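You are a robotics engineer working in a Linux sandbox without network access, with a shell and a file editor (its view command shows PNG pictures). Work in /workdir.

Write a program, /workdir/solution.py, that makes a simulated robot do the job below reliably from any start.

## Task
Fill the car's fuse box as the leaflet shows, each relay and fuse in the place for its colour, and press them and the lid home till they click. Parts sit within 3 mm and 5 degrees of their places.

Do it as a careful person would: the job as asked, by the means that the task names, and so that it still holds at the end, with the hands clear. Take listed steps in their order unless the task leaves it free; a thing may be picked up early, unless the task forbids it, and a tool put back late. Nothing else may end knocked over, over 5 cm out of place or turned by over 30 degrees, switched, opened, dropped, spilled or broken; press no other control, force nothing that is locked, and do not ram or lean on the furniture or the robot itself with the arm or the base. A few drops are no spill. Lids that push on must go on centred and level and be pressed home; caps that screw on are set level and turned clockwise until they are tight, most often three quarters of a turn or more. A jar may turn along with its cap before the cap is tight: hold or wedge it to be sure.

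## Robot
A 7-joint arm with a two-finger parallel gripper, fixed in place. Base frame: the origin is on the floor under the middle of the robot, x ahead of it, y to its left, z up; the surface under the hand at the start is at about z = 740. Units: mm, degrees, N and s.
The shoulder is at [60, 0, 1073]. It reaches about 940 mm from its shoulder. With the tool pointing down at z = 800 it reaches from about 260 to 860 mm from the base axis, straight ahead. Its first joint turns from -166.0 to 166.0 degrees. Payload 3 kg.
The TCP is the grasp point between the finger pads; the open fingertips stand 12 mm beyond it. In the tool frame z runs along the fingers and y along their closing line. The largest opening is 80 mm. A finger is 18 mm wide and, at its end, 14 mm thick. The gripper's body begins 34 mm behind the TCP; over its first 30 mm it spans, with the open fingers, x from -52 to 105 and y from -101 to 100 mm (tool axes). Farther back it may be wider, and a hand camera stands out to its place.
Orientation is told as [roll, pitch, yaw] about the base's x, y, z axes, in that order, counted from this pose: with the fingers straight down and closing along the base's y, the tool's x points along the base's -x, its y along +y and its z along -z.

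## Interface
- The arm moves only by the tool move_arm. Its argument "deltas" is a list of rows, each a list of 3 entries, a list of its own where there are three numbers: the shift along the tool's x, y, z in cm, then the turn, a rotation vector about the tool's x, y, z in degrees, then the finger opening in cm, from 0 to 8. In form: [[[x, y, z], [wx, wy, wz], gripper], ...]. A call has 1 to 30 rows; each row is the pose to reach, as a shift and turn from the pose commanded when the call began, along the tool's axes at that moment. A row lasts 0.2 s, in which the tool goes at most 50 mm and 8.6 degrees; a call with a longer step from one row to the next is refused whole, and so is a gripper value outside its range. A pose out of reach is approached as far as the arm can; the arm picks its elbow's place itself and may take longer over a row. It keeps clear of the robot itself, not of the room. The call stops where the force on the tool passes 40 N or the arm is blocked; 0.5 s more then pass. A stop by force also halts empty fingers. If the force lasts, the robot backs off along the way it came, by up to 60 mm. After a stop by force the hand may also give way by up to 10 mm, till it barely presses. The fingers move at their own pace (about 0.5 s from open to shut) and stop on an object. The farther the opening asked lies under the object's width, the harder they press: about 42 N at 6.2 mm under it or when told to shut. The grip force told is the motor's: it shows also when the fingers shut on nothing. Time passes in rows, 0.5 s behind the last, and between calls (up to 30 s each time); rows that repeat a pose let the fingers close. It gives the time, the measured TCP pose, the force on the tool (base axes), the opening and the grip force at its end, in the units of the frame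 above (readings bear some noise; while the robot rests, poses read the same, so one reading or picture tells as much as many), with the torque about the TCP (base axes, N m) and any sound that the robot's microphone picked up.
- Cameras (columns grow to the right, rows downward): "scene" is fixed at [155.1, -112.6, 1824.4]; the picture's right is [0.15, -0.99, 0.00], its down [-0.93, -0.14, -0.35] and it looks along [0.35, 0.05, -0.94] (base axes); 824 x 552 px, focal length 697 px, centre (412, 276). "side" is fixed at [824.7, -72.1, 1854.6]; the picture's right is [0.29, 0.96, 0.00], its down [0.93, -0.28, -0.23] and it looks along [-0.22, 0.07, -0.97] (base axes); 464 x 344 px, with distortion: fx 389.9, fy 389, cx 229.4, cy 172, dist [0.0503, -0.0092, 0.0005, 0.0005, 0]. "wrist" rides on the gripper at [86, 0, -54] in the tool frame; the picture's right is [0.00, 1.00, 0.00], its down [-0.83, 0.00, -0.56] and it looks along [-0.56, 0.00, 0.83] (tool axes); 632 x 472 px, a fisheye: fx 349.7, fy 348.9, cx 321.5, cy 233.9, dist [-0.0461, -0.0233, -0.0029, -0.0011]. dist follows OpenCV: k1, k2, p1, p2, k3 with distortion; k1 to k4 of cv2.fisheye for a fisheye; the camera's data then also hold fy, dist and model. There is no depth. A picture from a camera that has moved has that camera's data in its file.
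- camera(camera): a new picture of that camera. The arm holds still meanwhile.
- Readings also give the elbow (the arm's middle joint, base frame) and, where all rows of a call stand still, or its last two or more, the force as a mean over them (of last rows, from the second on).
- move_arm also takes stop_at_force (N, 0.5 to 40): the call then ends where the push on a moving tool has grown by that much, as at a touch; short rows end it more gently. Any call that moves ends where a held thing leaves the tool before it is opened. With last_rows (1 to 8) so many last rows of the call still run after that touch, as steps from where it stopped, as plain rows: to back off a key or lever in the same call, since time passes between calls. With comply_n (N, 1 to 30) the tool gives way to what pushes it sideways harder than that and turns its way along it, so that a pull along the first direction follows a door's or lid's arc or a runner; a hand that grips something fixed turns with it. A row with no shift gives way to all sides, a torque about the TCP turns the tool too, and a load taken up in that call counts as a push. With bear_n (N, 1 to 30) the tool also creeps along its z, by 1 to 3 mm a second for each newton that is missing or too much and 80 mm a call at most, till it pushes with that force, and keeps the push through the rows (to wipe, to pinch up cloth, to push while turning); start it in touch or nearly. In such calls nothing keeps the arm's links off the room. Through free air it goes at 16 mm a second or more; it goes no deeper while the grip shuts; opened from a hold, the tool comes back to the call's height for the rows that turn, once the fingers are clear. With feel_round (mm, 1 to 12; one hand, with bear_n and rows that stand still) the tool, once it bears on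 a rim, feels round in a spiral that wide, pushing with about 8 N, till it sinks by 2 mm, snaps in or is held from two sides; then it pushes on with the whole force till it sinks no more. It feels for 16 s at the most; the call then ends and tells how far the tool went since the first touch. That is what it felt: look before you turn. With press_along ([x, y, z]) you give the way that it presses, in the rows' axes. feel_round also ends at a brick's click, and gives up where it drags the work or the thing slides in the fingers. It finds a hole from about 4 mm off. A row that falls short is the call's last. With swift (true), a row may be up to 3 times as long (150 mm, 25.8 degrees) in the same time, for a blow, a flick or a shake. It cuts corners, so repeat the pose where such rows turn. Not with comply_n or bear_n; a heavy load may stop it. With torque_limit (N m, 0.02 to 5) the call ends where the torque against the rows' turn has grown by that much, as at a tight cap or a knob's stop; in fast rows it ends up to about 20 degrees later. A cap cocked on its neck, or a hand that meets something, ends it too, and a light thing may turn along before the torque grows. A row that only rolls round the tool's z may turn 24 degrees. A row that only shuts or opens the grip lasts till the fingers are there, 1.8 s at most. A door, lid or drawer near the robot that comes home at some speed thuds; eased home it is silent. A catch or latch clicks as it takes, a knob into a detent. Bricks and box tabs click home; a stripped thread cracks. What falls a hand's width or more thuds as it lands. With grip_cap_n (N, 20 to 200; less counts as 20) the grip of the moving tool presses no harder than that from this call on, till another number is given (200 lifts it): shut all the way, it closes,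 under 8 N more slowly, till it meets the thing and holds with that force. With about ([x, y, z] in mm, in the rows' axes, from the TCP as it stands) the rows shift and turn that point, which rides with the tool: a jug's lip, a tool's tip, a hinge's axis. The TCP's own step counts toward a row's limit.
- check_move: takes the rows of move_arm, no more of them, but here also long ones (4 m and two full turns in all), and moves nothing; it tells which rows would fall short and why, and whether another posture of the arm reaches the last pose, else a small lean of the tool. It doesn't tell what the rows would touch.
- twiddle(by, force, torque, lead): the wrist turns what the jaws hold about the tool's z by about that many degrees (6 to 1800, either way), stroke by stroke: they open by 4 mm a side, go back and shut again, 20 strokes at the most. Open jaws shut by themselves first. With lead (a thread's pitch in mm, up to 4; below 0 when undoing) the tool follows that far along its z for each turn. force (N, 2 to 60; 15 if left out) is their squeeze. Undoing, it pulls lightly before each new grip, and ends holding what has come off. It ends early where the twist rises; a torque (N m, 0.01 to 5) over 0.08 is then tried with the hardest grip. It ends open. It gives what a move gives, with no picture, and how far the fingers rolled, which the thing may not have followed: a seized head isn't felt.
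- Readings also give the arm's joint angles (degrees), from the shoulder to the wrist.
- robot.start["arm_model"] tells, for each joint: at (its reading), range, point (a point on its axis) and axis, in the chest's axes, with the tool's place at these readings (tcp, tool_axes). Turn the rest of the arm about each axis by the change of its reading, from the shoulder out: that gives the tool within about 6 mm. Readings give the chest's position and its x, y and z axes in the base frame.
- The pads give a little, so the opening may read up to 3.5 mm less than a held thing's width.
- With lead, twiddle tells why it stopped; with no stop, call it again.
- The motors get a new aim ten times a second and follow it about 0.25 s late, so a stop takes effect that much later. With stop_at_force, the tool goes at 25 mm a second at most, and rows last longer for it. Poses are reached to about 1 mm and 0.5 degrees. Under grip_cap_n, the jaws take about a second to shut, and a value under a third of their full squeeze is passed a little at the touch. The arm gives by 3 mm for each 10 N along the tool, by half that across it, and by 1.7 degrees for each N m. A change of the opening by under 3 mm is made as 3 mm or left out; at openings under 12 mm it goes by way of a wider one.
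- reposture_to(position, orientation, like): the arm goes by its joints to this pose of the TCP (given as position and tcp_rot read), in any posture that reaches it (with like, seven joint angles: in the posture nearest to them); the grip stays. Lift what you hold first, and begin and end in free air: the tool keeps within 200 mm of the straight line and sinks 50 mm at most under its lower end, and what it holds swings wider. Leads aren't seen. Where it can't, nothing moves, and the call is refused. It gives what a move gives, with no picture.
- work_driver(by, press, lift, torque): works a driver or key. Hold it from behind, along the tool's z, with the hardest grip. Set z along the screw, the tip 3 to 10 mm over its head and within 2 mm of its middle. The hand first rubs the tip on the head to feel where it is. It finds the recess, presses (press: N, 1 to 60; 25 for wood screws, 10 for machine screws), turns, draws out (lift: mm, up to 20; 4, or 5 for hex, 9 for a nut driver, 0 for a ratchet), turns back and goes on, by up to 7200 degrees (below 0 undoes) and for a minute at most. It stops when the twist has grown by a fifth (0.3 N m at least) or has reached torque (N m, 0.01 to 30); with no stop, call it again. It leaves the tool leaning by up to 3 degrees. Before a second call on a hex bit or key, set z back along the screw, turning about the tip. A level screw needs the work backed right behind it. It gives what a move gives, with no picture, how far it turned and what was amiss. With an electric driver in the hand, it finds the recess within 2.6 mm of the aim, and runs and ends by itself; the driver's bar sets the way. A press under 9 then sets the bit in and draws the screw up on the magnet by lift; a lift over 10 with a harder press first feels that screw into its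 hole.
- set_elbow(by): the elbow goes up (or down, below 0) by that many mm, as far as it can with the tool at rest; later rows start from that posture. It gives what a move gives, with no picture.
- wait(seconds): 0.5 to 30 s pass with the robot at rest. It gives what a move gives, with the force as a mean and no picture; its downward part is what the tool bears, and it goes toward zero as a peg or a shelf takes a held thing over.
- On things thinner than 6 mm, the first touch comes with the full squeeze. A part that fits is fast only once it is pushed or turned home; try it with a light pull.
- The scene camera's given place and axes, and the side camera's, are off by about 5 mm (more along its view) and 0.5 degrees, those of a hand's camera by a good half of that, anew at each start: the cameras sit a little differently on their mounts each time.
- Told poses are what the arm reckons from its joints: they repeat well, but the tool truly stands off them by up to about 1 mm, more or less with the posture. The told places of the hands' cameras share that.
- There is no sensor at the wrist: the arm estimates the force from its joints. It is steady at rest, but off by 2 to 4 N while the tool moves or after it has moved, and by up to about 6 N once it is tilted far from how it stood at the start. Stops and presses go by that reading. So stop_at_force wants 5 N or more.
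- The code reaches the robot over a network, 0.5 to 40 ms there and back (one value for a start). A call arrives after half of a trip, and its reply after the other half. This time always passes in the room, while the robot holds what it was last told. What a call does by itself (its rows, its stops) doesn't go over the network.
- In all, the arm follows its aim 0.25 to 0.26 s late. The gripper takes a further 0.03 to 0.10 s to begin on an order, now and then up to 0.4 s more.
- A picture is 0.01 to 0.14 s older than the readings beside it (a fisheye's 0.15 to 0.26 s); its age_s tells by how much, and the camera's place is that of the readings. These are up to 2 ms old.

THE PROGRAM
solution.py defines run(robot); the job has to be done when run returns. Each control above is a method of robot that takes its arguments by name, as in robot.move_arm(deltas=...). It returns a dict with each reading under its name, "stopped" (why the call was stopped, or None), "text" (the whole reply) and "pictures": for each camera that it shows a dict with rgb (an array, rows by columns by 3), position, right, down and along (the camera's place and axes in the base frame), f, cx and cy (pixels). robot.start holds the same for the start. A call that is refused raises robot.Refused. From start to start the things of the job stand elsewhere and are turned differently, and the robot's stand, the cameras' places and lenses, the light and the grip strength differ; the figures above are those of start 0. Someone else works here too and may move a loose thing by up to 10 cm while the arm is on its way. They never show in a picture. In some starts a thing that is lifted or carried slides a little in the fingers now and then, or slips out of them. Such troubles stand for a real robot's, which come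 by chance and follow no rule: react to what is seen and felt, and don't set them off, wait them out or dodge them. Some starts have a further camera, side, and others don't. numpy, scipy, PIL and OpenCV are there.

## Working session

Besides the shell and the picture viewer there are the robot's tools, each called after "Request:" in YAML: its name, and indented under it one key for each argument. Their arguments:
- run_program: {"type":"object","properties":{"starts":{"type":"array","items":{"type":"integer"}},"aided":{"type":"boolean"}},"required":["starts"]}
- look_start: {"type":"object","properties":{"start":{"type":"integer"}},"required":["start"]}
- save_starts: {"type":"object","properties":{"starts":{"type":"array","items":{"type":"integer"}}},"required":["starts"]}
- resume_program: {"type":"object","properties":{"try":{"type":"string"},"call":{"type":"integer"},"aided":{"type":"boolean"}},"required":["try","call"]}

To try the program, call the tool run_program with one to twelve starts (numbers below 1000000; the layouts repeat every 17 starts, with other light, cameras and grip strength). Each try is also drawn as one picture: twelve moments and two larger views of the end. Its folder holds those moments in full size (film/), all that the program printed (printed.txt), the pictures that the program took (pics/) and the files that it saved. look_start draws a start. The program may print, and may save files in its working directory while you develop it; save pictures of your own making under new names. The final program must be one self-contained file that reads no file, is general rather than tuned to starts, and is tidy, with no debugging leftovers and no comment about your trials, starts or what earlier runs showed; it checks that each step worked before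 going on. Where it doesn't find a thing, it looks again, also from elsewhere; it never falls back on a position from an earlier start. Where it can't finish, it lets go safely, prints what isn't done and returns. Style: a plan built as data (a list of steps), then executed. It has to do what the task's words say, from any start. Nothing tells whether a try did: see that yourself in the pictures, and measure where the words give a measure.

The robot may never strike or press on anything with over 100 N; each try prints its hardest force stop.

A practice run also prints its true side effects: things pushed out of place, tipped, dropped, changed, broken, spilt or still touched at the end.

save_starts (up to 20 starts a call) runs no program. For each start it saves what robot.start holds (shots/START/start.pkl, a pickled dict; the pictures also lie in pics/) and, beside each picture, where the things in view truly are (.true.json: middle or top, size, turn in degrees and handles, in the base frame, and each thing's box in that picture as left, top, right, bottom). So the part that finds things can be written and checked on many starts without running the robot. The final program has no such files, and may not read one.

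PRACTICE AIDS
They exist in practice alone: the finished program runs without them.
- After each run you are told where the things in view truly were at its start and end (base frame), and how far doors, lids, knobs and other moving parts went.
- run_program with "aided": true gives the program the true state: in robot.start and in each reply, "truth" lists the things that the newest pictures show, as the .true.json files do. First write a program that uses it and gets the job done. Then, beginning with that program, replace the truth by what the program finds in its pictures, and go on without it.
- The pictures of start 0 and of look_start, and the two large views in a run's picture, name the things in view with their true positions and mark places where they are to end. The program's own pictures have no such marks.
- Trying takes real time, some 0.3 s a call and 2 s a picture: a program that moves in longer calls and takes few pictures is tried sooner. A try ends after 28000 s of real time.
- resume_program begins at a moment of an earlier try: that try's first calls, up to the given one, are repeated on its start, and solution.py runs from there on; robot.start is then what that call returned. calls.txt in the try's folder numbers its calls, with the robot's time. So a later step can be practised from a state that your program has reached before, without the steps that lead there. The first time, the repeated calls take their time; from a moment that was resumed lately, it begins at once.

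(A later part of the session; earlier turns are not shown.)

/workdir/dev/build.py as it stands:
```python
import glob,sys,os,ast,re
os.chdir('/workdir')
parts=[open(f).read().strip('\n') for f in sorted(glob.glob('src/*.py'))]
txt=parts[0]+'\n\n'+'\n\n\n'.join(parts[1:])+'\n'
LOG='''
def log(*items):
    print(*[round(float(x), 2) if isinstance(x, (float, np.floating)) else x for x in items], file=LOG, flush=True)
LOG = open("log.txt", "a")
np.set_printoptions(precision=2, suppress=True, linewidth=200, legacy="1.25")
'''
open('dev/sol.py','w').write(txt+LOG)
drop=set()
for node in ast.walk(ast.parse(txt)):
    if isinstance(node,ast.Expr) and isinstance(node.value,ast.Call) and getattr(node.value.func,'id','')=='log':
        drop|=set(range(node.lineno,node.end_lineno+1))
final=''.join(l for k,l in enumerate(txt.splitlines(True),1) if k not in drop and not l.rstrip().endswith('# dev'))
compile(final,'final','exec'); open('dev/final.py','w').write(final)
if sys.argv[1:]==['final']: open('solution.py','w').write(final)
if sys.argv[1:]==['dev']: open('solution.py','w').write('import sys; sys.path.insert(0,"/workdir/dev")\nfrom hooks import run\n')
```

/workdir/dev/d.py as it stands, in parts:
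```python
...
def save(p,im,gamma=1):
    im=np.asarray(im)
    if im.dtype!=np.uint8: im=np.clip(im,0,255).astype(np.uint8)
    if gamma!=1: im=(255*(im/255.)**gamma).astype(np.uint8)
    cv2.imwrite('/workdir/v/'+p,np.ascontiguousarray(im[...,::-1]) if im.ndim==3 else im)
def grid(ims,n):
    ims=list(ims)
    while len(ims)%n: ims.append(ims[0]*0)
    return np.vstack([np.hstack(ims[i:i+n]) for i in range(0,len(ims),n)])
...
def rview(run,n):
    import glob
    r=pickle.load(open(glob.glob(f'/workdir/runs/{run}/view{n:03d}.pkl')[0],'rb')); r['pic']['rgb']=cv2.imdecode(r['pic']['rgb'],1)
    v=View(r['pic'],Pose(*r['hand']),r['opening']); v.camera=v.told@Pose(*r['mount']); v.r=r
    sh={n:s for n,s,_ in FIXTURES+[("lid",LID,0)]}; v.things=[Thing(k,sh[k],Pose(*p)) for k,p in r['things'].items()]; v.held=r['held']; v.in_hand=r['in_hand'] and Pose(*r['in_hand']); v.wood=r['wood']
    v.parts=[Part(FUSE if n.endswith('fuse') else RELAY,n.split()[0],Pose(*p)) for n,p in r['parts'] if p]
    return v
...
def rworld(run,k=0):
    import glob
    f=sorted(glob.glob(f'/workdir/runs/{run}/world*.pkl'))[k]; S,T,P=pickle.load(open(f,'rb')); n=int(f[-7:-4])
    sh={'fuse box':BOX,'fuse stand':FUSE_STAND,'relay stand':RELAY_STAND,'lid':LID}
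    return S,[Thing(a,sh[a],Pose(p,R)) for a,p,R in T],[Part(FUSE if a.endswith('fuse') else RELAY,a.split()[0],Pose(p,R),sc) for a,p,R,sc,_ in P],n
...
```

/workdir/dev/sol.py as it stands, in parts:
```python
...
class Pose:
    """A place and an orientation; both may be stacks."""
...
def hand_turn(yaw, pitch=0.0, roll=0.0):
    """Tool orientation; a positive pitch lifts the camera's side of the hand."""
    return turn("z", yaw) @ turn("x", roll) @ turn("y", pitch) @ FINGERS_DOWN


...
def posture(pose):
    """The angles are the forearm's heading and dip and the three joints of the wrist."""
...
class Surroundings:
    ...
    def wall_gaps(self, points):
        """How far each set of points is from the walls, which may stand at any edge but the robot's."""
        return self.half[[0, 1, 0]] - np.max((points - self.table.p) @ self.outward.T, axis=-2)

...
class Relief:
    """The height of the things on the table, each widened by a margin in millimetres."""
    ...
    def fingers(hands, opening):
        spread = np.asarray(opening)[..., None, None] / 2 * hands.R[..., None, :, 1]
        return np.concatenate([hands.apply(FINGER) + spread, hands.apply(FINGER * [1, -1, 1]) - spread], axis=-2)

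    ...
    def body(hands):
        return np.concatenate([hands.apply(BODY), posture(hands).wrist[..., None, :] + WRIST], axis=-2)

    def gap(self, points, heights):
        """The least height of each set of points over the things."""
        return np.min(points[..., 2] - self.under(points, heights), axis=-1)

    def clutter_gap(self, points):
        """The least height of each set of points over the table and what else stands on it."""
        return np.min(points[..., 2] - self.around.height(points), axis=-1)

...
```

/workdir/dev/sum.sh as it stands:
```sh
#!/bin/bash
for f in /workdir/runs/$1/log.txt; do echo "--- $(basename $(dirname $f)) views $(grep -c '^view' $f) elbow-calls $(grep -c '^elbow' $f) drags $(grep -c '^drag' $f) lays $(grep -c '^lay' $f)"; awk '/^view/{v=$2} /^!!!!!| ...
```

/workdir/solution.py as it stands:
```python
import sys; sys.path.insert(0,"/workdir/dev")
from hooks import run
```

Request:
run_program:
  starts: [5002,5019,5000,5003,5014,5009]

```text
start 5002: the program ran to its end; ended at 1626 s after 1216 calls; force stops 0; side effects: none; picture: runs/066_start5002/film.png
truly, at the start (base frame, mm): fuse box middle [459.0, 528.0, 765.0], turned -117.0 degrees; blue fuse middle [315.0, 739.0, 767.0], turned -45.0 degrees; orange fuse middle [238.0, 661.0, 747.0], turned -146.0 degrees; yellow fuse middle [406.0, 716.0, 747.0], turned -141.0 degrees; green fuse middle [376.0, 766.0, 744.0], turned -176.0 degrees; yellow fuse middle [231.0, 774.0, 749.0], turned 143.0 degrees; red fuse middle [197.0, 683.0, 744.0], turned 19.0 degrees; green fuse middle [338.0, 611.0, 768.0], turned -135.0 degrees; orange fuse middle [381.0, 634.0, 749.0], turned -45.0 degrees; white relay middle [752.0, 238.0, 758.0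], turned -40.0 degrees; black relay middle [555.0, 378.0, 750.0], turned 29.0 degrees; blue relay middle [647.0, 457.0, 756.0], turned 135.0 degrees; black relay middle [728.0, 151.0, 750.0], turned 142.0 degrees; green relay middle [651.0, 276.0, 768.0], turned -45.0 degrees; clear lid middle [812.0, 354.0, 779.0], turned 160.0 degrees; fuse stand middle [308.0, 704.0, 751.0], turned -45.0 degrees
truly, at the end (base frame, mm): fuse box middle [459.0, 528.0, 765.0], turned -117.0 degrees; blue fuse middle [471.0, 604.0, 789.0], turned -117.0 degrees; orange fuse middle [462.0, 586.0, 789.0], turned -117.0 degrees; yellow fuse middle [433.0, 530.0, 789.0], turned 63.0 degrees; green fuse middle [442.0, 548.0, 789.0], turned -117.0 degrees; yellow fuse middle [452.0, 567.0, 789.0], turned -117.0 degrees; red fuse middle [423.0, 511.0, 789.0], turned -117.0 degrees; green fuse middle [414.0, 492.0, 789.0], turned -117.0 degrees; orange fuse middle [404.0, 474.0, 789.0], turned -117.0 degrees; white relay middle [519.0, 574.0, 793.0], turned -117.0 degrees; black relay middle [472.0, 483.0, 793.0], turned -117.0 degrees; blue relay middle [487.0, 513.0, 793.0], turned -117.0 degrees; black relay middle [503.0, 543.0, 793.0], turned -117.0 degrees; green relay middle [456.0, 453.0, 793.0], turned -117.0 degrees; clear lid middle [459.0, 528.0, 804.0], turned -117.0 degrees; fuse stand middle [306.0, 706.0, 751.0], turned -45.0 degrees
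Done.

start 5019: the program ran to its end; ended at 1964 s after 1418 calls; force stops 0; side effects: none; picture: runs/066_start5019/film.png
truly, at the start (base frame, mm): fuse box middle [459.0, 528.0, 765.0], turned -117.0 degrees; blue fuse middle [315.0, 739.0, 767.0], turned -45.0 degrees; orange fuse middle [238.0, 661.0, 747.0], turned -146.0 degrees; yellow fuse middle [406.0, 716.0, 747.0], turned -141.0 degrees; green fuse middle [376.0, 766.0, 744.0], turned -176.0 degrees; yellow fuse middle [231.0, 774.0, 749.0], turned 143.0 degrees; red fuse middle [197.0, 683.0, 744.0], turned 19.0 degrees; green fuse middle [338.0, 611.0, 768.0], turned -135.0 degrees; orange fuse middle [381.0, 634.0, 749.0], turned -45.0 degrees; white relay middle [752.0, 238.0, 758.0], turned -40.0 degrees; black relay middle [555.0, 378.0, 750.0], turned 29.0 degrees; blue relay middle [647.0, 457.0, 756.0], turned 135.0 degrees; black relay middle [728.0, 151.0, 750.0], turned 142.0 degrees; green relay middle [651.0, 276.0, 768.0], turned -45.0 degrees; clear lid middle [812.0, 354.0, 779.0], turned 160.0 degrees; relay stand middle [704.0, 329.0, 750.0], turned -45.0 degrees
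truly, at the end (base frame, mm): fuse box middle [459.0, 528.0, 765.0], turned -117.0 degrees; blue fuse middle [471.0, 604.0, 789.0], turned -117.0 degrees; orange fuse middle [462.0, 586.0, 789.0], turned -117.0 degrees; yellow fuse middle [433.0, 530.0, 789.0], turned 63.0 degrees; green fuse middle [442.0, 549.0, 789.0], turned -117.0 degrees; yellow fuse middle [452.0, 567.0, 789.0], turned -117.0 degrees; red fuse middle [423.0, 511.0, 789.0], turned 63.0 degrees; green fuse middle [414.0, 492.0, 789.0], turned 63.0 degrees; orange fuse middle [404.0, 474.0, 789.0], turned -117.0 degrees; white relay middle [518.0, 574.0, 793.0], turned -117.0 degrees; black relay middle [503.0, 544.0, 793.0], turned 63.0 degrees; blue relay middle [488.0, 513.0, 793.0], turned -117.0 degrees; black relay middle [472.0, 483.0, 792.0], turned -117.0 degrees; green relay middle [456.0, 453.0, 793.0], turned -117.0 degrees; clear lid middle [459.0, 528.0, 804.0], turned -118.0 degrees; fuse stand middle [308.0, 707.0, 751.0], turned -44.0 degrees
Done.

start 5000: the program ran to its end; ended at 1242 s after 962 calls; force stops 1, the hardest at 40 N; side effects: none; picture: runs/066_start5000/film.png
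truly, at the start (base frame, mm): fuse box middle [578.0, 398.0, 765.0], turned 41.0 degrees; blue fuse middle [395.0, 679.0, 767.0], turned -46.0 degrees; orange fuse middle [380.0, 608.0, 767.0], turned -46.0 degrees; yellow fuse middle [451.0, 621.0, 767.0], turned -46.0 degrees; green fuse middle [324.0, 666.0, 767.0], turned -46.0 degrees; yellow fuse middle [338.0, 741.0, 748.0], turned 132.0 degrees; red fuse middle [421.0, 725.0, 747.0], turned 8.0 degrees; green fuse middle [423.0, 650.0, 767.0], turned -46.0 degrees; orange fuse middle [481.0, 659.0, 747.0], turned 44.0 degrees; white relay middle [695.0, 109.0, 750.0], turned -78.0 degrees; black relay middle [594.0, 236.0, 750.0], turned 135.0 degrees; blue relay middle [698.0, 234.0, 768.0], turned -48.0 degrees; black relay middle [761.0, 50.0, 750.0], turned 108.0 degrees; green relay middle [732.0, 197.0, 768.0], turned -48.0 degrees; clear lid middle [817.0, 275.0, 780.0], turned -48.0 degrees; fuse stand middle [387.0, 644.0, 751.0], turned -46.0 degrees
truly, at the end (base frame, mm): fuse box middle [577.0, 398.0, 765.0], turned 41.0 degrees; blue fuse middle [538.0, 331.0, 789.0], turned 41.0 degrees; orange fuse middle [554.0, 345.0, 789.0], turned 41.0 degrees; yellow fuse middle [569.0, 359.0, 789.0], turned 41.0 degrees; green fuse middle [585.0, 373.0, 789.0], turned 41.0 degrees; yellow fuse middle [601.0, 387.0, 789.0], turned 41.0 degrees; red fuse middle [617.0, 401.0, 789.0], turned 41.0 degrees; green fuse middle [633.0, 414.0, 789.0], turned 41.0 degrees; orange fuse middle [648.0, 428.0, 789.0], turned 41.0 degrees; white relay middle [505.0, 377.0, 793.0], turned 41.0 degrees; black relay middle [582.0, 444.0, 793.0], turned 41.0 degrees; blue relay middle [556.0, 422.0, 793.0],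 turned 41.0 degrees; black relay middle [531.0, 400.0, 793.0], turned 41.0 degrees; green relay middle [608.0, 467.0, 793.0], turned -139.0 degrees; clear lid middle [577.0, 398.0, 804.0], turned -139.0 degrees; fuse box leaflet middle [770.0, 634.0, 873.0], turned -52.0 degrees
Done.

start 5003: the program ran to its end; ended at 1660 s after 1245 calls; force stops 0; side effects: none; picture: runs/066_start5003/film.png
truly, at the start (base frame, mm): fuse box middle [414.0, 513.0, 765.0], turned -45.0 degrees; blue fuse middle [179.0, 791.0, 747.0], turned 135.0 degrees; orange fuse middle [315.0, 765.0, 744.0], turned 52.0 degrees; yellow fuse middle [215.0, 822.0, 751.0], turned 154.0 degrees; green fuse middle [201.0, 630.0, 747.0], turned -137.0 degrees; yellow fuse middle [202.0, 697.0, 767.0], turned -45.0 degrees; red fuse middle [216.0, 767.0, 767.0], turned -45.0 degrees; green fuse middle [355.0, 716.0, 744.0], turned 175.0 degrees; orange fuse middle [103.0, 541.0, 744.0], turned 113.0 degrees; white relay middle [722.0, 230.0, 756.0], turned -56.0 degrees; black relay middle [466.0, 324.0, 750.0], turned 127.0 degrees; blue relay middle [542.0, 413.0, 758.0], turned 128.0 degrees; black relay middle [605.0, 184.0, 754.0], turned -135.0 degrees; green relay middle [580.0, 276.0, 768.0], turned -45.0 degrees; clear lid middle [661.0, 357.0, 780.0], turned -45.0 degrees
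truly, at the end (base frame, mm): fuse box middle [456.0, 557.0, 765.0], turned -45.0 degrees; blue fuse middle [387.0, 592.0, 789.0], turned -45.0 degrees; orange fuse middle [491.0, 488.0, 789.0], turned -45.0 degrees; yellow fuse middle [446.0, 533.0, 789.0], turned -45.0 degrees; green fuse middle [431.0, 547.0, 789.0], turned -45.0 degrees; yellow fuse middle [416.0, 562.0, 789.0], turned -45.0 degrees; red fuse middle [461.0, 517.0, 789.0], turned -45.0 degrees; green fuse middle [476.0, 503.0, 789.0], turned -45.0 degrees; orange fuse middle [401.0, 577.0, 789.0], turned -45.0 degrees; white relay middle [430.0, 627.0, 793.0], turned -45.0 degrees; black relay middle [503.0, 556.0, 793.0], turned -45.0 degrees; blue relay middle [479.0, 580.0, 793.0], turned -45.0 degrees; black relay middle [454.0, 604.0, 793.0], turned -45.0 degrees; green relay middle [526.0, 531.0, 793.0], turned -45.0 degrees; clear lid middle [456.0, 557.0, 804.0], turned -45.0 degrees; fuse box leaflet middle [607.0, 719.0, 873.0], turned -35.0 degrees
Done.

start 5014: the program ran to its end; ended at 1294 s after 1009 calls; force stops 0; side effects: none; picture: runs/066_start5014/film.png
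truly, at the start (base frame, mm): fuse box middle [661.0, -35.0, 765.0], turned -173.0 degrees; blue fuse middle [747.0, 167.0, 744.0], turned 12.0 degrees; orange fuse middle [635.0, 160.0, 767.0], turned -90.0 degrees; yellow fuse middle [484.0, 144.0, 744.0], turned -101.0 degrees; green fuse middle [651.0, 285.0, 748.0], turned 89.0 degrees; yellow fuse middle [757.0, 94.0, 744.0], turned -53.0 degrees; red fuse middle [695.0, 240.0, 767.0], turned -90.0 degrees; green fuse middle [695.0, 160.0, 767.0], turned -90.0 degrees; orange fuse middle [692.0, 69.0, 745.0], turned -102.0 degrees; white relay middle [569.0, -503.0, 754.0], turned -130.0 degrees; black relay middle [609.0, -223.0, 753.0], turned 90.0 degrees; blue relay middle [605.0, -315.0, 768.0], turned -90.0 degrees; black relay middle [694.0, -504.0, 751.0], turned -46.0 degrees; green relay middle [605.0, -365.0, 768.0], turned -90.0 degrees; clear lid middle [720.0, -365.0, 780.0], turned -90.0 degrees; fuse stand middle [665.0, 180.0, 751.0], turned -90.0 degrees
truly, at the end (base frame, mm): fuse box middle [661.0, -35.0, 765.0], turned -173.0 degrees; blue fuse middle [731.0, -2.0, 789.0], turned -173.0 degrees; orange fuse middle [710.0, -4.0, 789.0], turned -173.0 degrees; yellow fuse middle [689.0, -7.0, 789.0], turned -173.0 degrees; green fuse middle [606.0, -18.0, 789.0], turned -173.0 degrees; yellow fuse middle [647.0, -12.0, 789.0], turned -173.0 degrees; red fuse middle [627.0, -15.0, 789.0], turned -173.0 degrees; green fuse middle [668.0, -10.0, 789.0], turned -173.0 degrees; orange fuse middle [585.0, -20.0, 789.0], turned -173.0 degrees; white relay middle [732.0, -59.0, 793.0], turned -173.0 degrees; black relay middle [699.0, -63.0, 793.0], turned -173.0 degrees; blue relay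 middle [665.0, -67.0, 793.0], turned -173.0 degrees; black relay middle [631.0, -71.0, 793.0], turned -173.0 degrees; green relay middle [597.0, -75.0, 792.0], turned -173.0 degrees; clear lid middle [661.0, -35.0, 804.0], turned -173.0 degrees; fuse stand middle [665.0, 180.0, 751.0], turned -90.0 degrees
Done.

start 5009: the program ran to its end; ended at 1340 s after 1025 calls; force stops 0; side effects: none; picture: runs/066_start5009/film.png
truly, at the start (base frame, mm): fuse box middle [605.0, -15.0, 765.0], turned 0.0 degrees; blue fuse middle [484.0, 368.0, 744.0], turned -92.0 degrees; orange fuse middle [436.0, 139.0, 744.0], turned -31.0 degrees; yellow fuse middle [626.0, 341.0, 744.0], turned 118.0 degrees; green fuse middle [585.0, 290.0, 767.0], turned -90.0 degrees; yellow fuse middle [696.0, 193.0, 747.0], turned -8.0 degrees; red fuse middle [645.0, 290.0, 767.0], turned -90.0 degrees; green fuse middle [645.0, 210.0, 767.0], turned -90.0 degrees; orange fuse middle [534.0, 186.0, 747.0], turned -139.0 degrees; white relay middle [460.0, -402.0, 750.0], turned -100.0 degrees; black relay middle [486.0, -185.0, 750.0], turned -118.0 degrees; blue relay middle [555.0, -265.0, 768.0], turned -90.0 degrees; black relay middle [514.0, -423.0, 752.0], turned -180.0 degrees; green relay middle [555.0, -315.0, 768.0], turned -90.0 degrees; clear lid middle [670.0, -315.0, 780.0], turned -90.0 degrees; relay stand middle [630.0, -315.0, 750.0], turned -90.0 degrees
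truly, at the end (base frame, mm): fuse box middle [605.0, -15.0, 765.0], turned 0.0 degrees; blue fuse middle [531.0, -39.0, 789.0], turned 0.0 degrees; orange fuse middle [552.0, -39.0, 789.0], turned 0.0 degrees; yellow fuse middle [615.0, -39.0, 789.0], turned 0.0 degrees; green fuse middle [594.0, -39.0, 789.0], turned 0.0 degrees; yellow fuse middle [573.0, -39.0, 789.0], turned 0.0 degrees; red fuse middle [636.0, -39.0, 789.0], turned 0.0 degrees; green fuse middle [657.0, -39.0, 789.0], turned 0.0 degrees; orange fuse middle [678.0, -39.0, 789.0], turned 0.0 degrees; white relay middle [537.0, 18.0, 792.0], turned 0.0 degrees; black relay middle [639.0, 17.0, 793.0], turned 0.0 degrees; blue relay middle [605.0, 17.0, 792.0], turned 180.0 degrees; black relay middle [571.0, 18.0, 792.0], turned 180.0 degrees; green relay middle [673.0, 17.0, 792.0], turned 0.0 degrees; clear lid middle [605.0, -15.0, 804.0], turned 180.0 degrees; fuse stand middle [616.0, 231.0, 751.0], turned -90.0 degrees
Done.
```

```bash
cd /workdir; bash dev/sum.sh '066*'; grep -H "^STOP\|risen?" runs/066*/log.txt | cut -c6-420; grep -n "found box\|check box" runs/066_start5003/log.txt | head -20 | cut -c1-120
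```

```text
--- 066_start5000 views 91 elbow-calls 0 drags 1 lays 6
--- 066_start5002 views 120 elbow-calls 0 drags 2 lays 12
102: the green fuse was not where it had been [ 381.3 213.2 1042.7] [ 0.7 1.5 -0.3] -43.09
--- 066_start5003 views 130 elbow-calls 0 drags 2 lays 12
24: the box is not where it was [387.1 581.7 830.4] [-0.2 -0.3 -0.9] -38.26
--- 066_start5009 views 106 elbow-calls 0 drags 1 lays 8
24: the arm stopped on its way (stopped in row 6: the held thing left the tool; the commanded pose is now the 
91: the green fuse has slid in the fingers [657.3 -38.1 830. ] [ 0.8 -0.1 0.2] 19.74
--- 066_start5014 views 97 elbow-calls 0 drags 1 lays 8
--- 066_start5019 views 160 elbow-calls 0 drags 2 lays 13
23: the arm stopped on its way (stopped in row 5: the held thing left the tool; the commanded pose is now the 
35: the black relay is not near its last place [718.2 112.7 901. ] [ 0. -0.2 1.1] -9.56
50: the arm stopped on its way (stopped in row 1: the held thing left the tool; the commanded pose is now the 
78: the arm stopped on its way (stopped in row 3: the held thing left the tool; the commanded pose is now the 
89: the green relay has slid in the fingers [455.6 452.3 829.5] [0.9 2.6 2.2] -30.72
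106: put down [ 61.9 640.8 757. ]
066_start5000/log.txt:STOP 907.1 stopped in row 6: the force on the tool passed its limit at 40 N (the readings are from af carry_out>fit>pick>drag>line>follow 16 [[2.0635138424796646, 2.4115472655404844, 1.501977502359543], [0.0, 0.0, 0.0], 0.0] ([436.3, 720.7, 767.3], [-1.2, 3.4, 4.6], 0.0) ([444.4, 720.8, 765.7], [-0.4, 2.5, 0.9], 0.0) None
066_start5000/log.txt:risen? fuse stand 0.67 0.21
066_start5002/log.txt:risen? fuse stand 0.47 0.19
066_start5002/log.txt:risen? fuse stand 0.54 0.5
066_start5003/log.txt:risen? fuse stand 0.58 0.22
066_start5003/log.txt:risen? fuse stand 0.37 0.3
066_start5009/log.txt:risen? relay stand 0.55 0.37
066_start5009/log.txt:STOP 240.9 stopped in row 6: the held thing left the tool; the commanded pose is now the measured one fit>insert>lay>travel>move>follow 26 [[12.746058506190842, 71.59173406968128, -7.831231722972251], [-5.522798237745928, 11.281951705696832, -89.89943908653247], 0.0] ([507.2, -422.8, 788.3], [-1.2, 0.6, -0.4], 27.5) ([572.6, -280.1, 812.8], [-0.3, -1.3, -1.4], 0.0) None
066_start5009/log.txt:risen? fuse stand 0.5 0.38
066_start5014/log.txt:risen? relay stand 0.62 0.19
066_start5019/log.txt:STOP 221.5 stopped in row 5: the held thing left the tool; the commanded pose is now the measured one pick>take>lift>rise>move>follow 5 [[-0.0134354163250889, -6.448755432323875e-16, -3.4999742127033158], [0.0, 0.0, 0.0], 0.0] ([729.4, 151.1, 761.0], [0.7, 0.8, 3.0], 27.4) ([728.8, 151.5, 794.7], [1.3, -0.4, -1.4], 0.0) None
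066_start5019/log.txt:STOP 431.3 stopped in row 1: the held thing left the tool; the commanded pose is now the measured one fit>insert>lay>travel>move>follow 16 [[16.141182374014708, -4.494207877314066, -6.418421896830769], [2.2264010778825383, 8.880140325599164, -105.76743713092802], 0.0] ([507.0, 316.6, 792.0], [0.3, 2.2, 0.8], 28.2) ([504.8, 313.9, 792.8], [0.7, -0.4, 1.1], 0.0) None
066_start5019/log.txt:STOP 769.8 stopped in row 3: the held thing left the tool; the commanded pose is now the measured one carry_out>fit>insert>travel>move>follow 6 [[-3.3457051434914775, 10.75711251111164, 0.8884179465757797], [-0.18590314770580976, -1.6815690052793595, -0.00803501805933492], 0.0] ([536.1, 373.4, 854.8], [1.8, 2.4, 2.3], 27.4) ([485.7, 426.4, 851.4], [0.8, 1.2, 2.3], 0.0) None
066_start5019/log.txt:STOP 1144.1 stopped in row 2: the held thing left the tool; the commanded pose is now the measured one fit>pick>take>close_on>grip>follow 8 [[0.0, 0.0, 0.0], [0.0, 0.0, 0.0], 0.0] ([229.8, 774.9, 756.9], [0.2, 1.4, 2.5], 49.5) ([230.3, 775.5, 758.3], [-0.4, 0.7, 2.9], 21.1) None
066_start5019/log.txt:risen? fuse stand 0.69 0.28
066_start5019/log.txt:risen? fuse stand 0.63 0.36
5:found box [410.68 508.99 740.  ] -44.8 0.53
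17:found box [413.96 512.11 740.  ] -45.02 0.63
51:check box 286 0.25 [-2.07  0.5   0.  ] 0.81
63:check box 260 0.19 [-1.16 -0.33  0.  ] -0.02
69:found box [455.97 556.65 740.  ] -44.95 0.57
81:found box [456.01 556.44 740.  ] -44.92 0.59
114:check box 238 0.58 [-0.33 -0.33  0.  ] 0.02
147:check box 312 0.56 [0.42 0.21 0.  ] 0.03
163:check box 539 0.56 [-0.23  0.47  0.  ] -0.06
181:check box 348 0.52 [ 0.29 -0.41  0.  ] 0.04
226:check box 433 0.48 [-0.32  0.54  0.  ] 0.08
251:check box 396 0.42 [-0.26 -0.27  0.  ] 0.0
295:check box 247 0.54 [-0.07 -0.97  0.  ] -0.1
335:check box 269 0.47 [-0.11  0.22  0.  ] 0.03
359:check box 284 0.5 [ 0.25 -0.14  0.  ] -0.09
394:check box 306 0.43 [0.06 0.01 0.  ] -0.03
430:check box 390 0.37 [-0.48  0.41  0.  ] 0.14
454:check box 450 0.43 [0.03 0.21 0.  ] -0.09
470:check box 818 0.48 [0.82 0.1  0.  ] 0.0
488:check box 457 0.34 [-0.92  0.29  0.  ] 0.03
```

```bash
cd /workdir; n=$(grep -n "^STOP" runs/066_start5000/log.txt | cut -d: -f1); sed -n "$((n-10)),$((n+16))p" runs/066_start5000/log.txt | cut -c1-200; grep -h -A1 "^drag" runs/0[3-6]*/log.txt | grep dragged | awk '{$1="";print}' | grep -v "None" | cut -c1-150 | head -30;  grep -h "dragged" runs/0[3-6]*/log.txt | wc -l
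```

```text
    push [1.04 1.27 1.54] [ 1.3  4.4 16.3]
  press [1.04 1.27 1.54] [ 1.3  4.4 16.3] 28.4 ['snap'] None
===== press the red fuse home
view 67 [435.2 733.2 842.8] [-142.   15.    0.] t 878.6 elbow -22 q [  57   63   12   58  -23   48 -144] [  -9.   46. -149.]
view 68 [421.8 724.8 830. ] [ 48. -10.  -0.] t 885.9 elbow 23 q [ 71  63 -12  59  10  49  12] [-4. 49. 18.]
check fuse stand 220 0.44 [-0.41  0.99  0.  ] -0.12
measure red fuse 2 0.56 [427.47 725.44 747.27] [-0.01 -0.07  1.15] [-0.98 -0.01 -0.19]
  touch 8 10.37 [-0.2  3.1  0.2]
  touch 9 10.37 [-0.4  2.7  1.3]
drag red fuse 4.89 [35.  0.  0.] [-135.   22.    8.] short 10.37
STOP 907.1 stopped in row 6: the force on the tool passed its limit at 40 N (the readings are from af carry_out>fit>pick>drag>line>follow 16 [[2.0635138424796646, 2.4115472655404844, 1.501977502359543
  dragged [7.8 0.4 1.3] [-0.4  2.5  0.9] stopped in row 6: the force on the tool passed its limit at 40 N (the readings are from after the stop); the commanded pose is now the measured one
view 69 [440.1 681.2 886.8] [ 98. -15.  -0.] t 918.0 elbow -11 q [ 56  48   5  77   8  43 -44] [ 13.  44. -47.]
view 70 [428.7 724.  833.6] [-161.   10.    0.] t 922.6 elbow -18 q [  58   66   13   52  -22   57 -126] [  -8.   56. -131.]
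check fuse stand 291 0.49 [ 0.77 -1.28  0.  ] 0.11
measure red fuse 2 0.69 [431.16 730.81 745.81] [-3.34  5.01 -1.46] [-1.  0.  0.]
take red fuse 200.0 3.54 [ 48. -10.   0.] short 0.0 off [-0.32 -0.46  0.02] width 42.64
  width 40.3 [-1.4  0.7  1.9]
view 71 [198.1 460.  845.6] [152. -10.  -0.] t 943.9 elbow -49 q [ 38  15  32 142   5  23 -87] [  23.   25. -100.]
  held red fuse 0.61 [ 0.98 -0.92  7.79] [ 1.57  1.5  -0.73] [1.56 1.79 5.27] 0.04
check lid 133 0.69 [-0.17 -1.07  0.  ] -0.08
lay red fuse 0.54 [157. -12.   1.] short 0.14
view 72 [191.8 466.3 909.7] [149.   0.   0.] t 958.2 elbow -16 q [ 42   5  32 140  -5  36 -71] [  0.  36. -75.]
view 73 [180.2 492.6 851.5] [119.  84.  -0.] t 962.5 elbow -27 q [ 83  60  11  74 -41 127 -20] [-35. 123. -24.]
check lid 315 0.59 [0.44 2.16 0.  ] -0.36
measure red fuse 2 0.63 [195.81 466.32 792.85] [-1.4   3.46 -1.52] [-1.  0.  0.]
take red fuse 200.0 0.91 [118.  84.   0.] short 0.0 off [0.   0.33 0.05] width 29.0
 [24.6 -1. 2.7] [ 1. -0.3 -0.5] stopped in row 8: the force on the tool passed its limit at 40 N (the readings are from after the stop); the commanded
 [56.1 -0.6 2.8] [-1.1 -0.2 3.7] stopped in row 28: the force on the tool changed by as much as was asked; the commanded pose now lies on the row's li
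 [24.3 0.5 2.8] [-0.6 1. 0.8] stopped in row 13: the force on the tool changed by as much as was asked; the commanded pose now lies on the row's line,
 [17. 43.2 3.1] [-0.8 0.9 -1.7] stopped in row 23: the force on the tool changed by as much as was asked; the commanded pose now lies on the row's lin
90
```

```bash
cd /workdir/dev; grep -l "passed its limit" ../runs/0[3-6]*/log.txt; cat > t1.py <<'E'
from d import *
ims=[]
for n in (67,68,69,70):
    v=rview('066_start5000',n); im=v.rgb.astype(np.uint8).copy(); cv2.putText(im,str(n),(5,20),0,.7,(255,255,0),2); ims.append(im)
save('a.png',grid(ims,2))
S,T,P,n=rworld('066_start5000'); v=rview('066_start5000',68)
rel=Relief(S,v.things+[p for p in v.parts if p.name!='red fuse'])
for x in (436.3,444.4,450):
    h=Pose(np.array([x,720.7,765.7]),hand_turn(-135,22,8))
    f,b=rel.fingers(h,0.),rel.body(h)
    print(x,'fingers',rel.gap(f,rel.tight),'body',rel.gap(b,rel.tight),rel.clutter_gap(b),'walls',S.wall_gaps(b),'lowest',b[np.argmin(b[:,2])],f[np.argmin(f[:,2])],posture(h).wrist)
print(S.outward)
E
python3 t1.py
```

```text
../runs/031_start17/log.txt
../runs/033_start17/log.txt
../runs/033_start18/log.txt
../runs/033_start20/log.txt
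../runs/051_start2009/log.txt
../runs/064_start4016/log.txt
../runs/066_start5000/log.txt
436.3 fingers 9.39500127599797 body 13.612818963252835 30.990225684466168 walls [771.29 288.23 317.39] lowest [333.67 763.36 770.99] [425.2  726.35 749.4 ] [356.11 598.92 937.45]
444.4 fingers 9.39500127599797 body 7.549872201757353 30.990225684466168 walls [766.94 282.51 323.12] lowest [341.77 763.36 770.99] [433.3  726.35 749.4 ] [362.53 599.2  936.85]
450 fingers 9.39500127599797 body 7.549872201757353 30.990225684466168 walls [763.96 278.55 327.08] lowest [347.37 763.36 770.99] [438.9  726.35 749.4 ] [366.97 599.41 936.44]
[[ 0.71 -0.71  0.  ]
 [ 0.71  0.71  0.  ]
 [-0.71  0.71  0.  ]]
```

View /workdir/v/a.png

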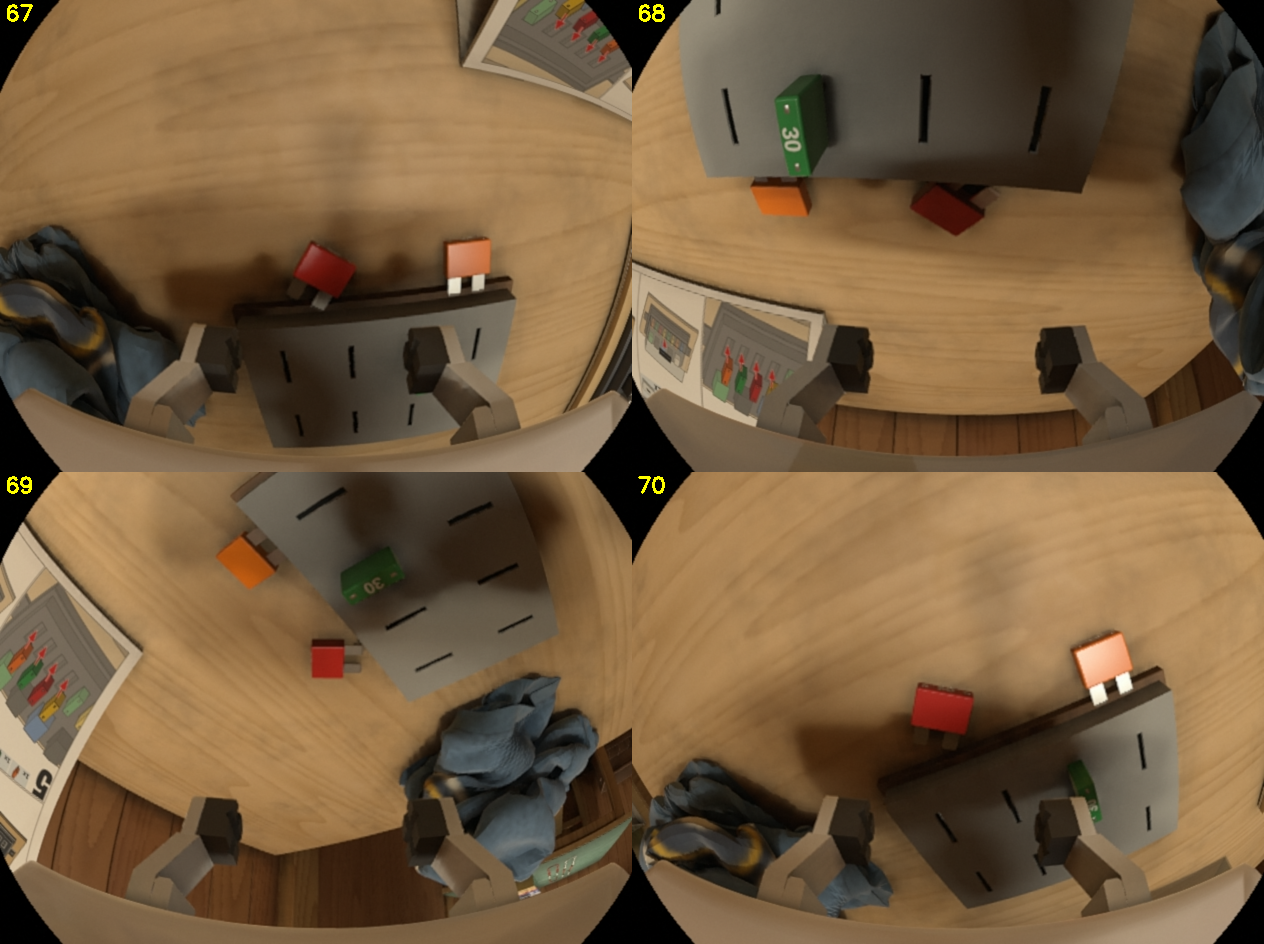

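```bash
cd /workdir; python3 dev/build.py final; wc solution.py; python3 -m pyflakes solution.py 2>&1 | head; grep -n "log(\|open(\|pickle\|# dev\|truth\|print(" solution.py; awk 'length>120' solution.py | wc -l; sed -n 1,14p solution.py; grep -n "^ *#" solution.py | cut -c1-150; python3 - <<'E'
import ast,re
src=open('/workdir/solution.py').read(); t=ast.parse(src)
names=[n.name for n in ast.walk(t) if isinstance(n,(ast.FunctionDef,ast.ClassDef))]+[x.id for n in t.body if isinstance(n,ast.Assign) for tg in n.targets for x in ast.walk(tg) if isinstance(x,ast.Name)]
print([n for n in names if len(re.findall(r'\b'+n+r'\b',src))<2])
for f in ast.walk(t):
    if isinstance(f,ast.FunctionDef):
        st={n.id for n in ast.walk(f) if isinstance(n,ast.Name) and isinstance(n.ctx,ast.Store)}|{a.arg for a in f.args.args}
        ld={n.id for n in ast.walk(f) if isinstance(n,ast.Name) and isinstance(n.ctx,ast.Load)}
        if st-ld-{'_','self'}: print(f.name,st-ld-{'_','self'})
E
```

```text
  2405  14025 117674 solution.py
python3.13: No module named pyflakes
653:# Each colour as a stretch in the plane of log(red / green) and log(blue / green), both taken
668:    logs = np.log(rgb / wood + 0.03).astype(np.float32)
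736:        logs = np.log(rgb + 25)
910:    def footprint(self, thing, margin):
929:        gx, gy = (cv2.Sobel(np.log(rgb + 25), -1, dx, 1 - dx, scale=1 / 8) for dx in (1, 0))
969:            best[grid.footprint(thing, 20)] = 0
1034:            free |= grid.footprint(thing, 30 if thing.shape is LID else 14)
1073:    dark = np.any([grid.footprint(thing, 0) for thing in things if thing.shape in (BOX, LID)], axis=0)
2399:            print(f"Cannot {step.title}: {trouble}.")
2400:            print("Not done: " + "; ".join(other.title for other in todo) + ".")
2405:    print("Done.")
0
"""Fill a car's fuse box as its leaflet shows and close it with the lid."""
from contextlib import contextmanager, suppress
from copy import copy
from dataclasses import dataclass, replace
from itertools import cycle, product

import cv2
import numpy as np
from scipy import fft, ndimage, optimize
from scipy.spatial.transform import Rotation

# ---------------------------------------------------------------- geometry

TABLE = 740.0
12:# ---------------------------------------------------------------- geometry
148:# ---------------------------------------------------------------- the arm
320:# ---------------------------------------------------------------- pictures
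400:# ---------------------------------------------------------------- fitting shapes to edges
559:# ---------------------------------------------------------------- the things of the job
653:# Each colour as a stretch in the plane of log(red / green) and log(blue / green), both taken
654:# relative to the table's wood, with the range of its log brightness.
684:# ---------------------------------------------------------------- the pose of a part
887:# ---------------------------------------------------------------- finding things on the table
1118:# ---------------------------------------------------------------- room for the hand
1218:# ---------------------------------------------------------------- choosing grasps and places
1586:# ---------------------------------------------------------------- keeping track of the table
1932:# ---------------------------------------------------------------- the job
1934:# Rounded edges make a held part seem farther from the camera than it is (mm), and the pockets'
1935:# inner edges make the box seem shifted toward the row that the camera is over (per mm off its middle).
1963:    # ---- small moves
2132:    # ---- parts
2252:    # ---- the steps
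['__matmul__', '__getitem__']
```

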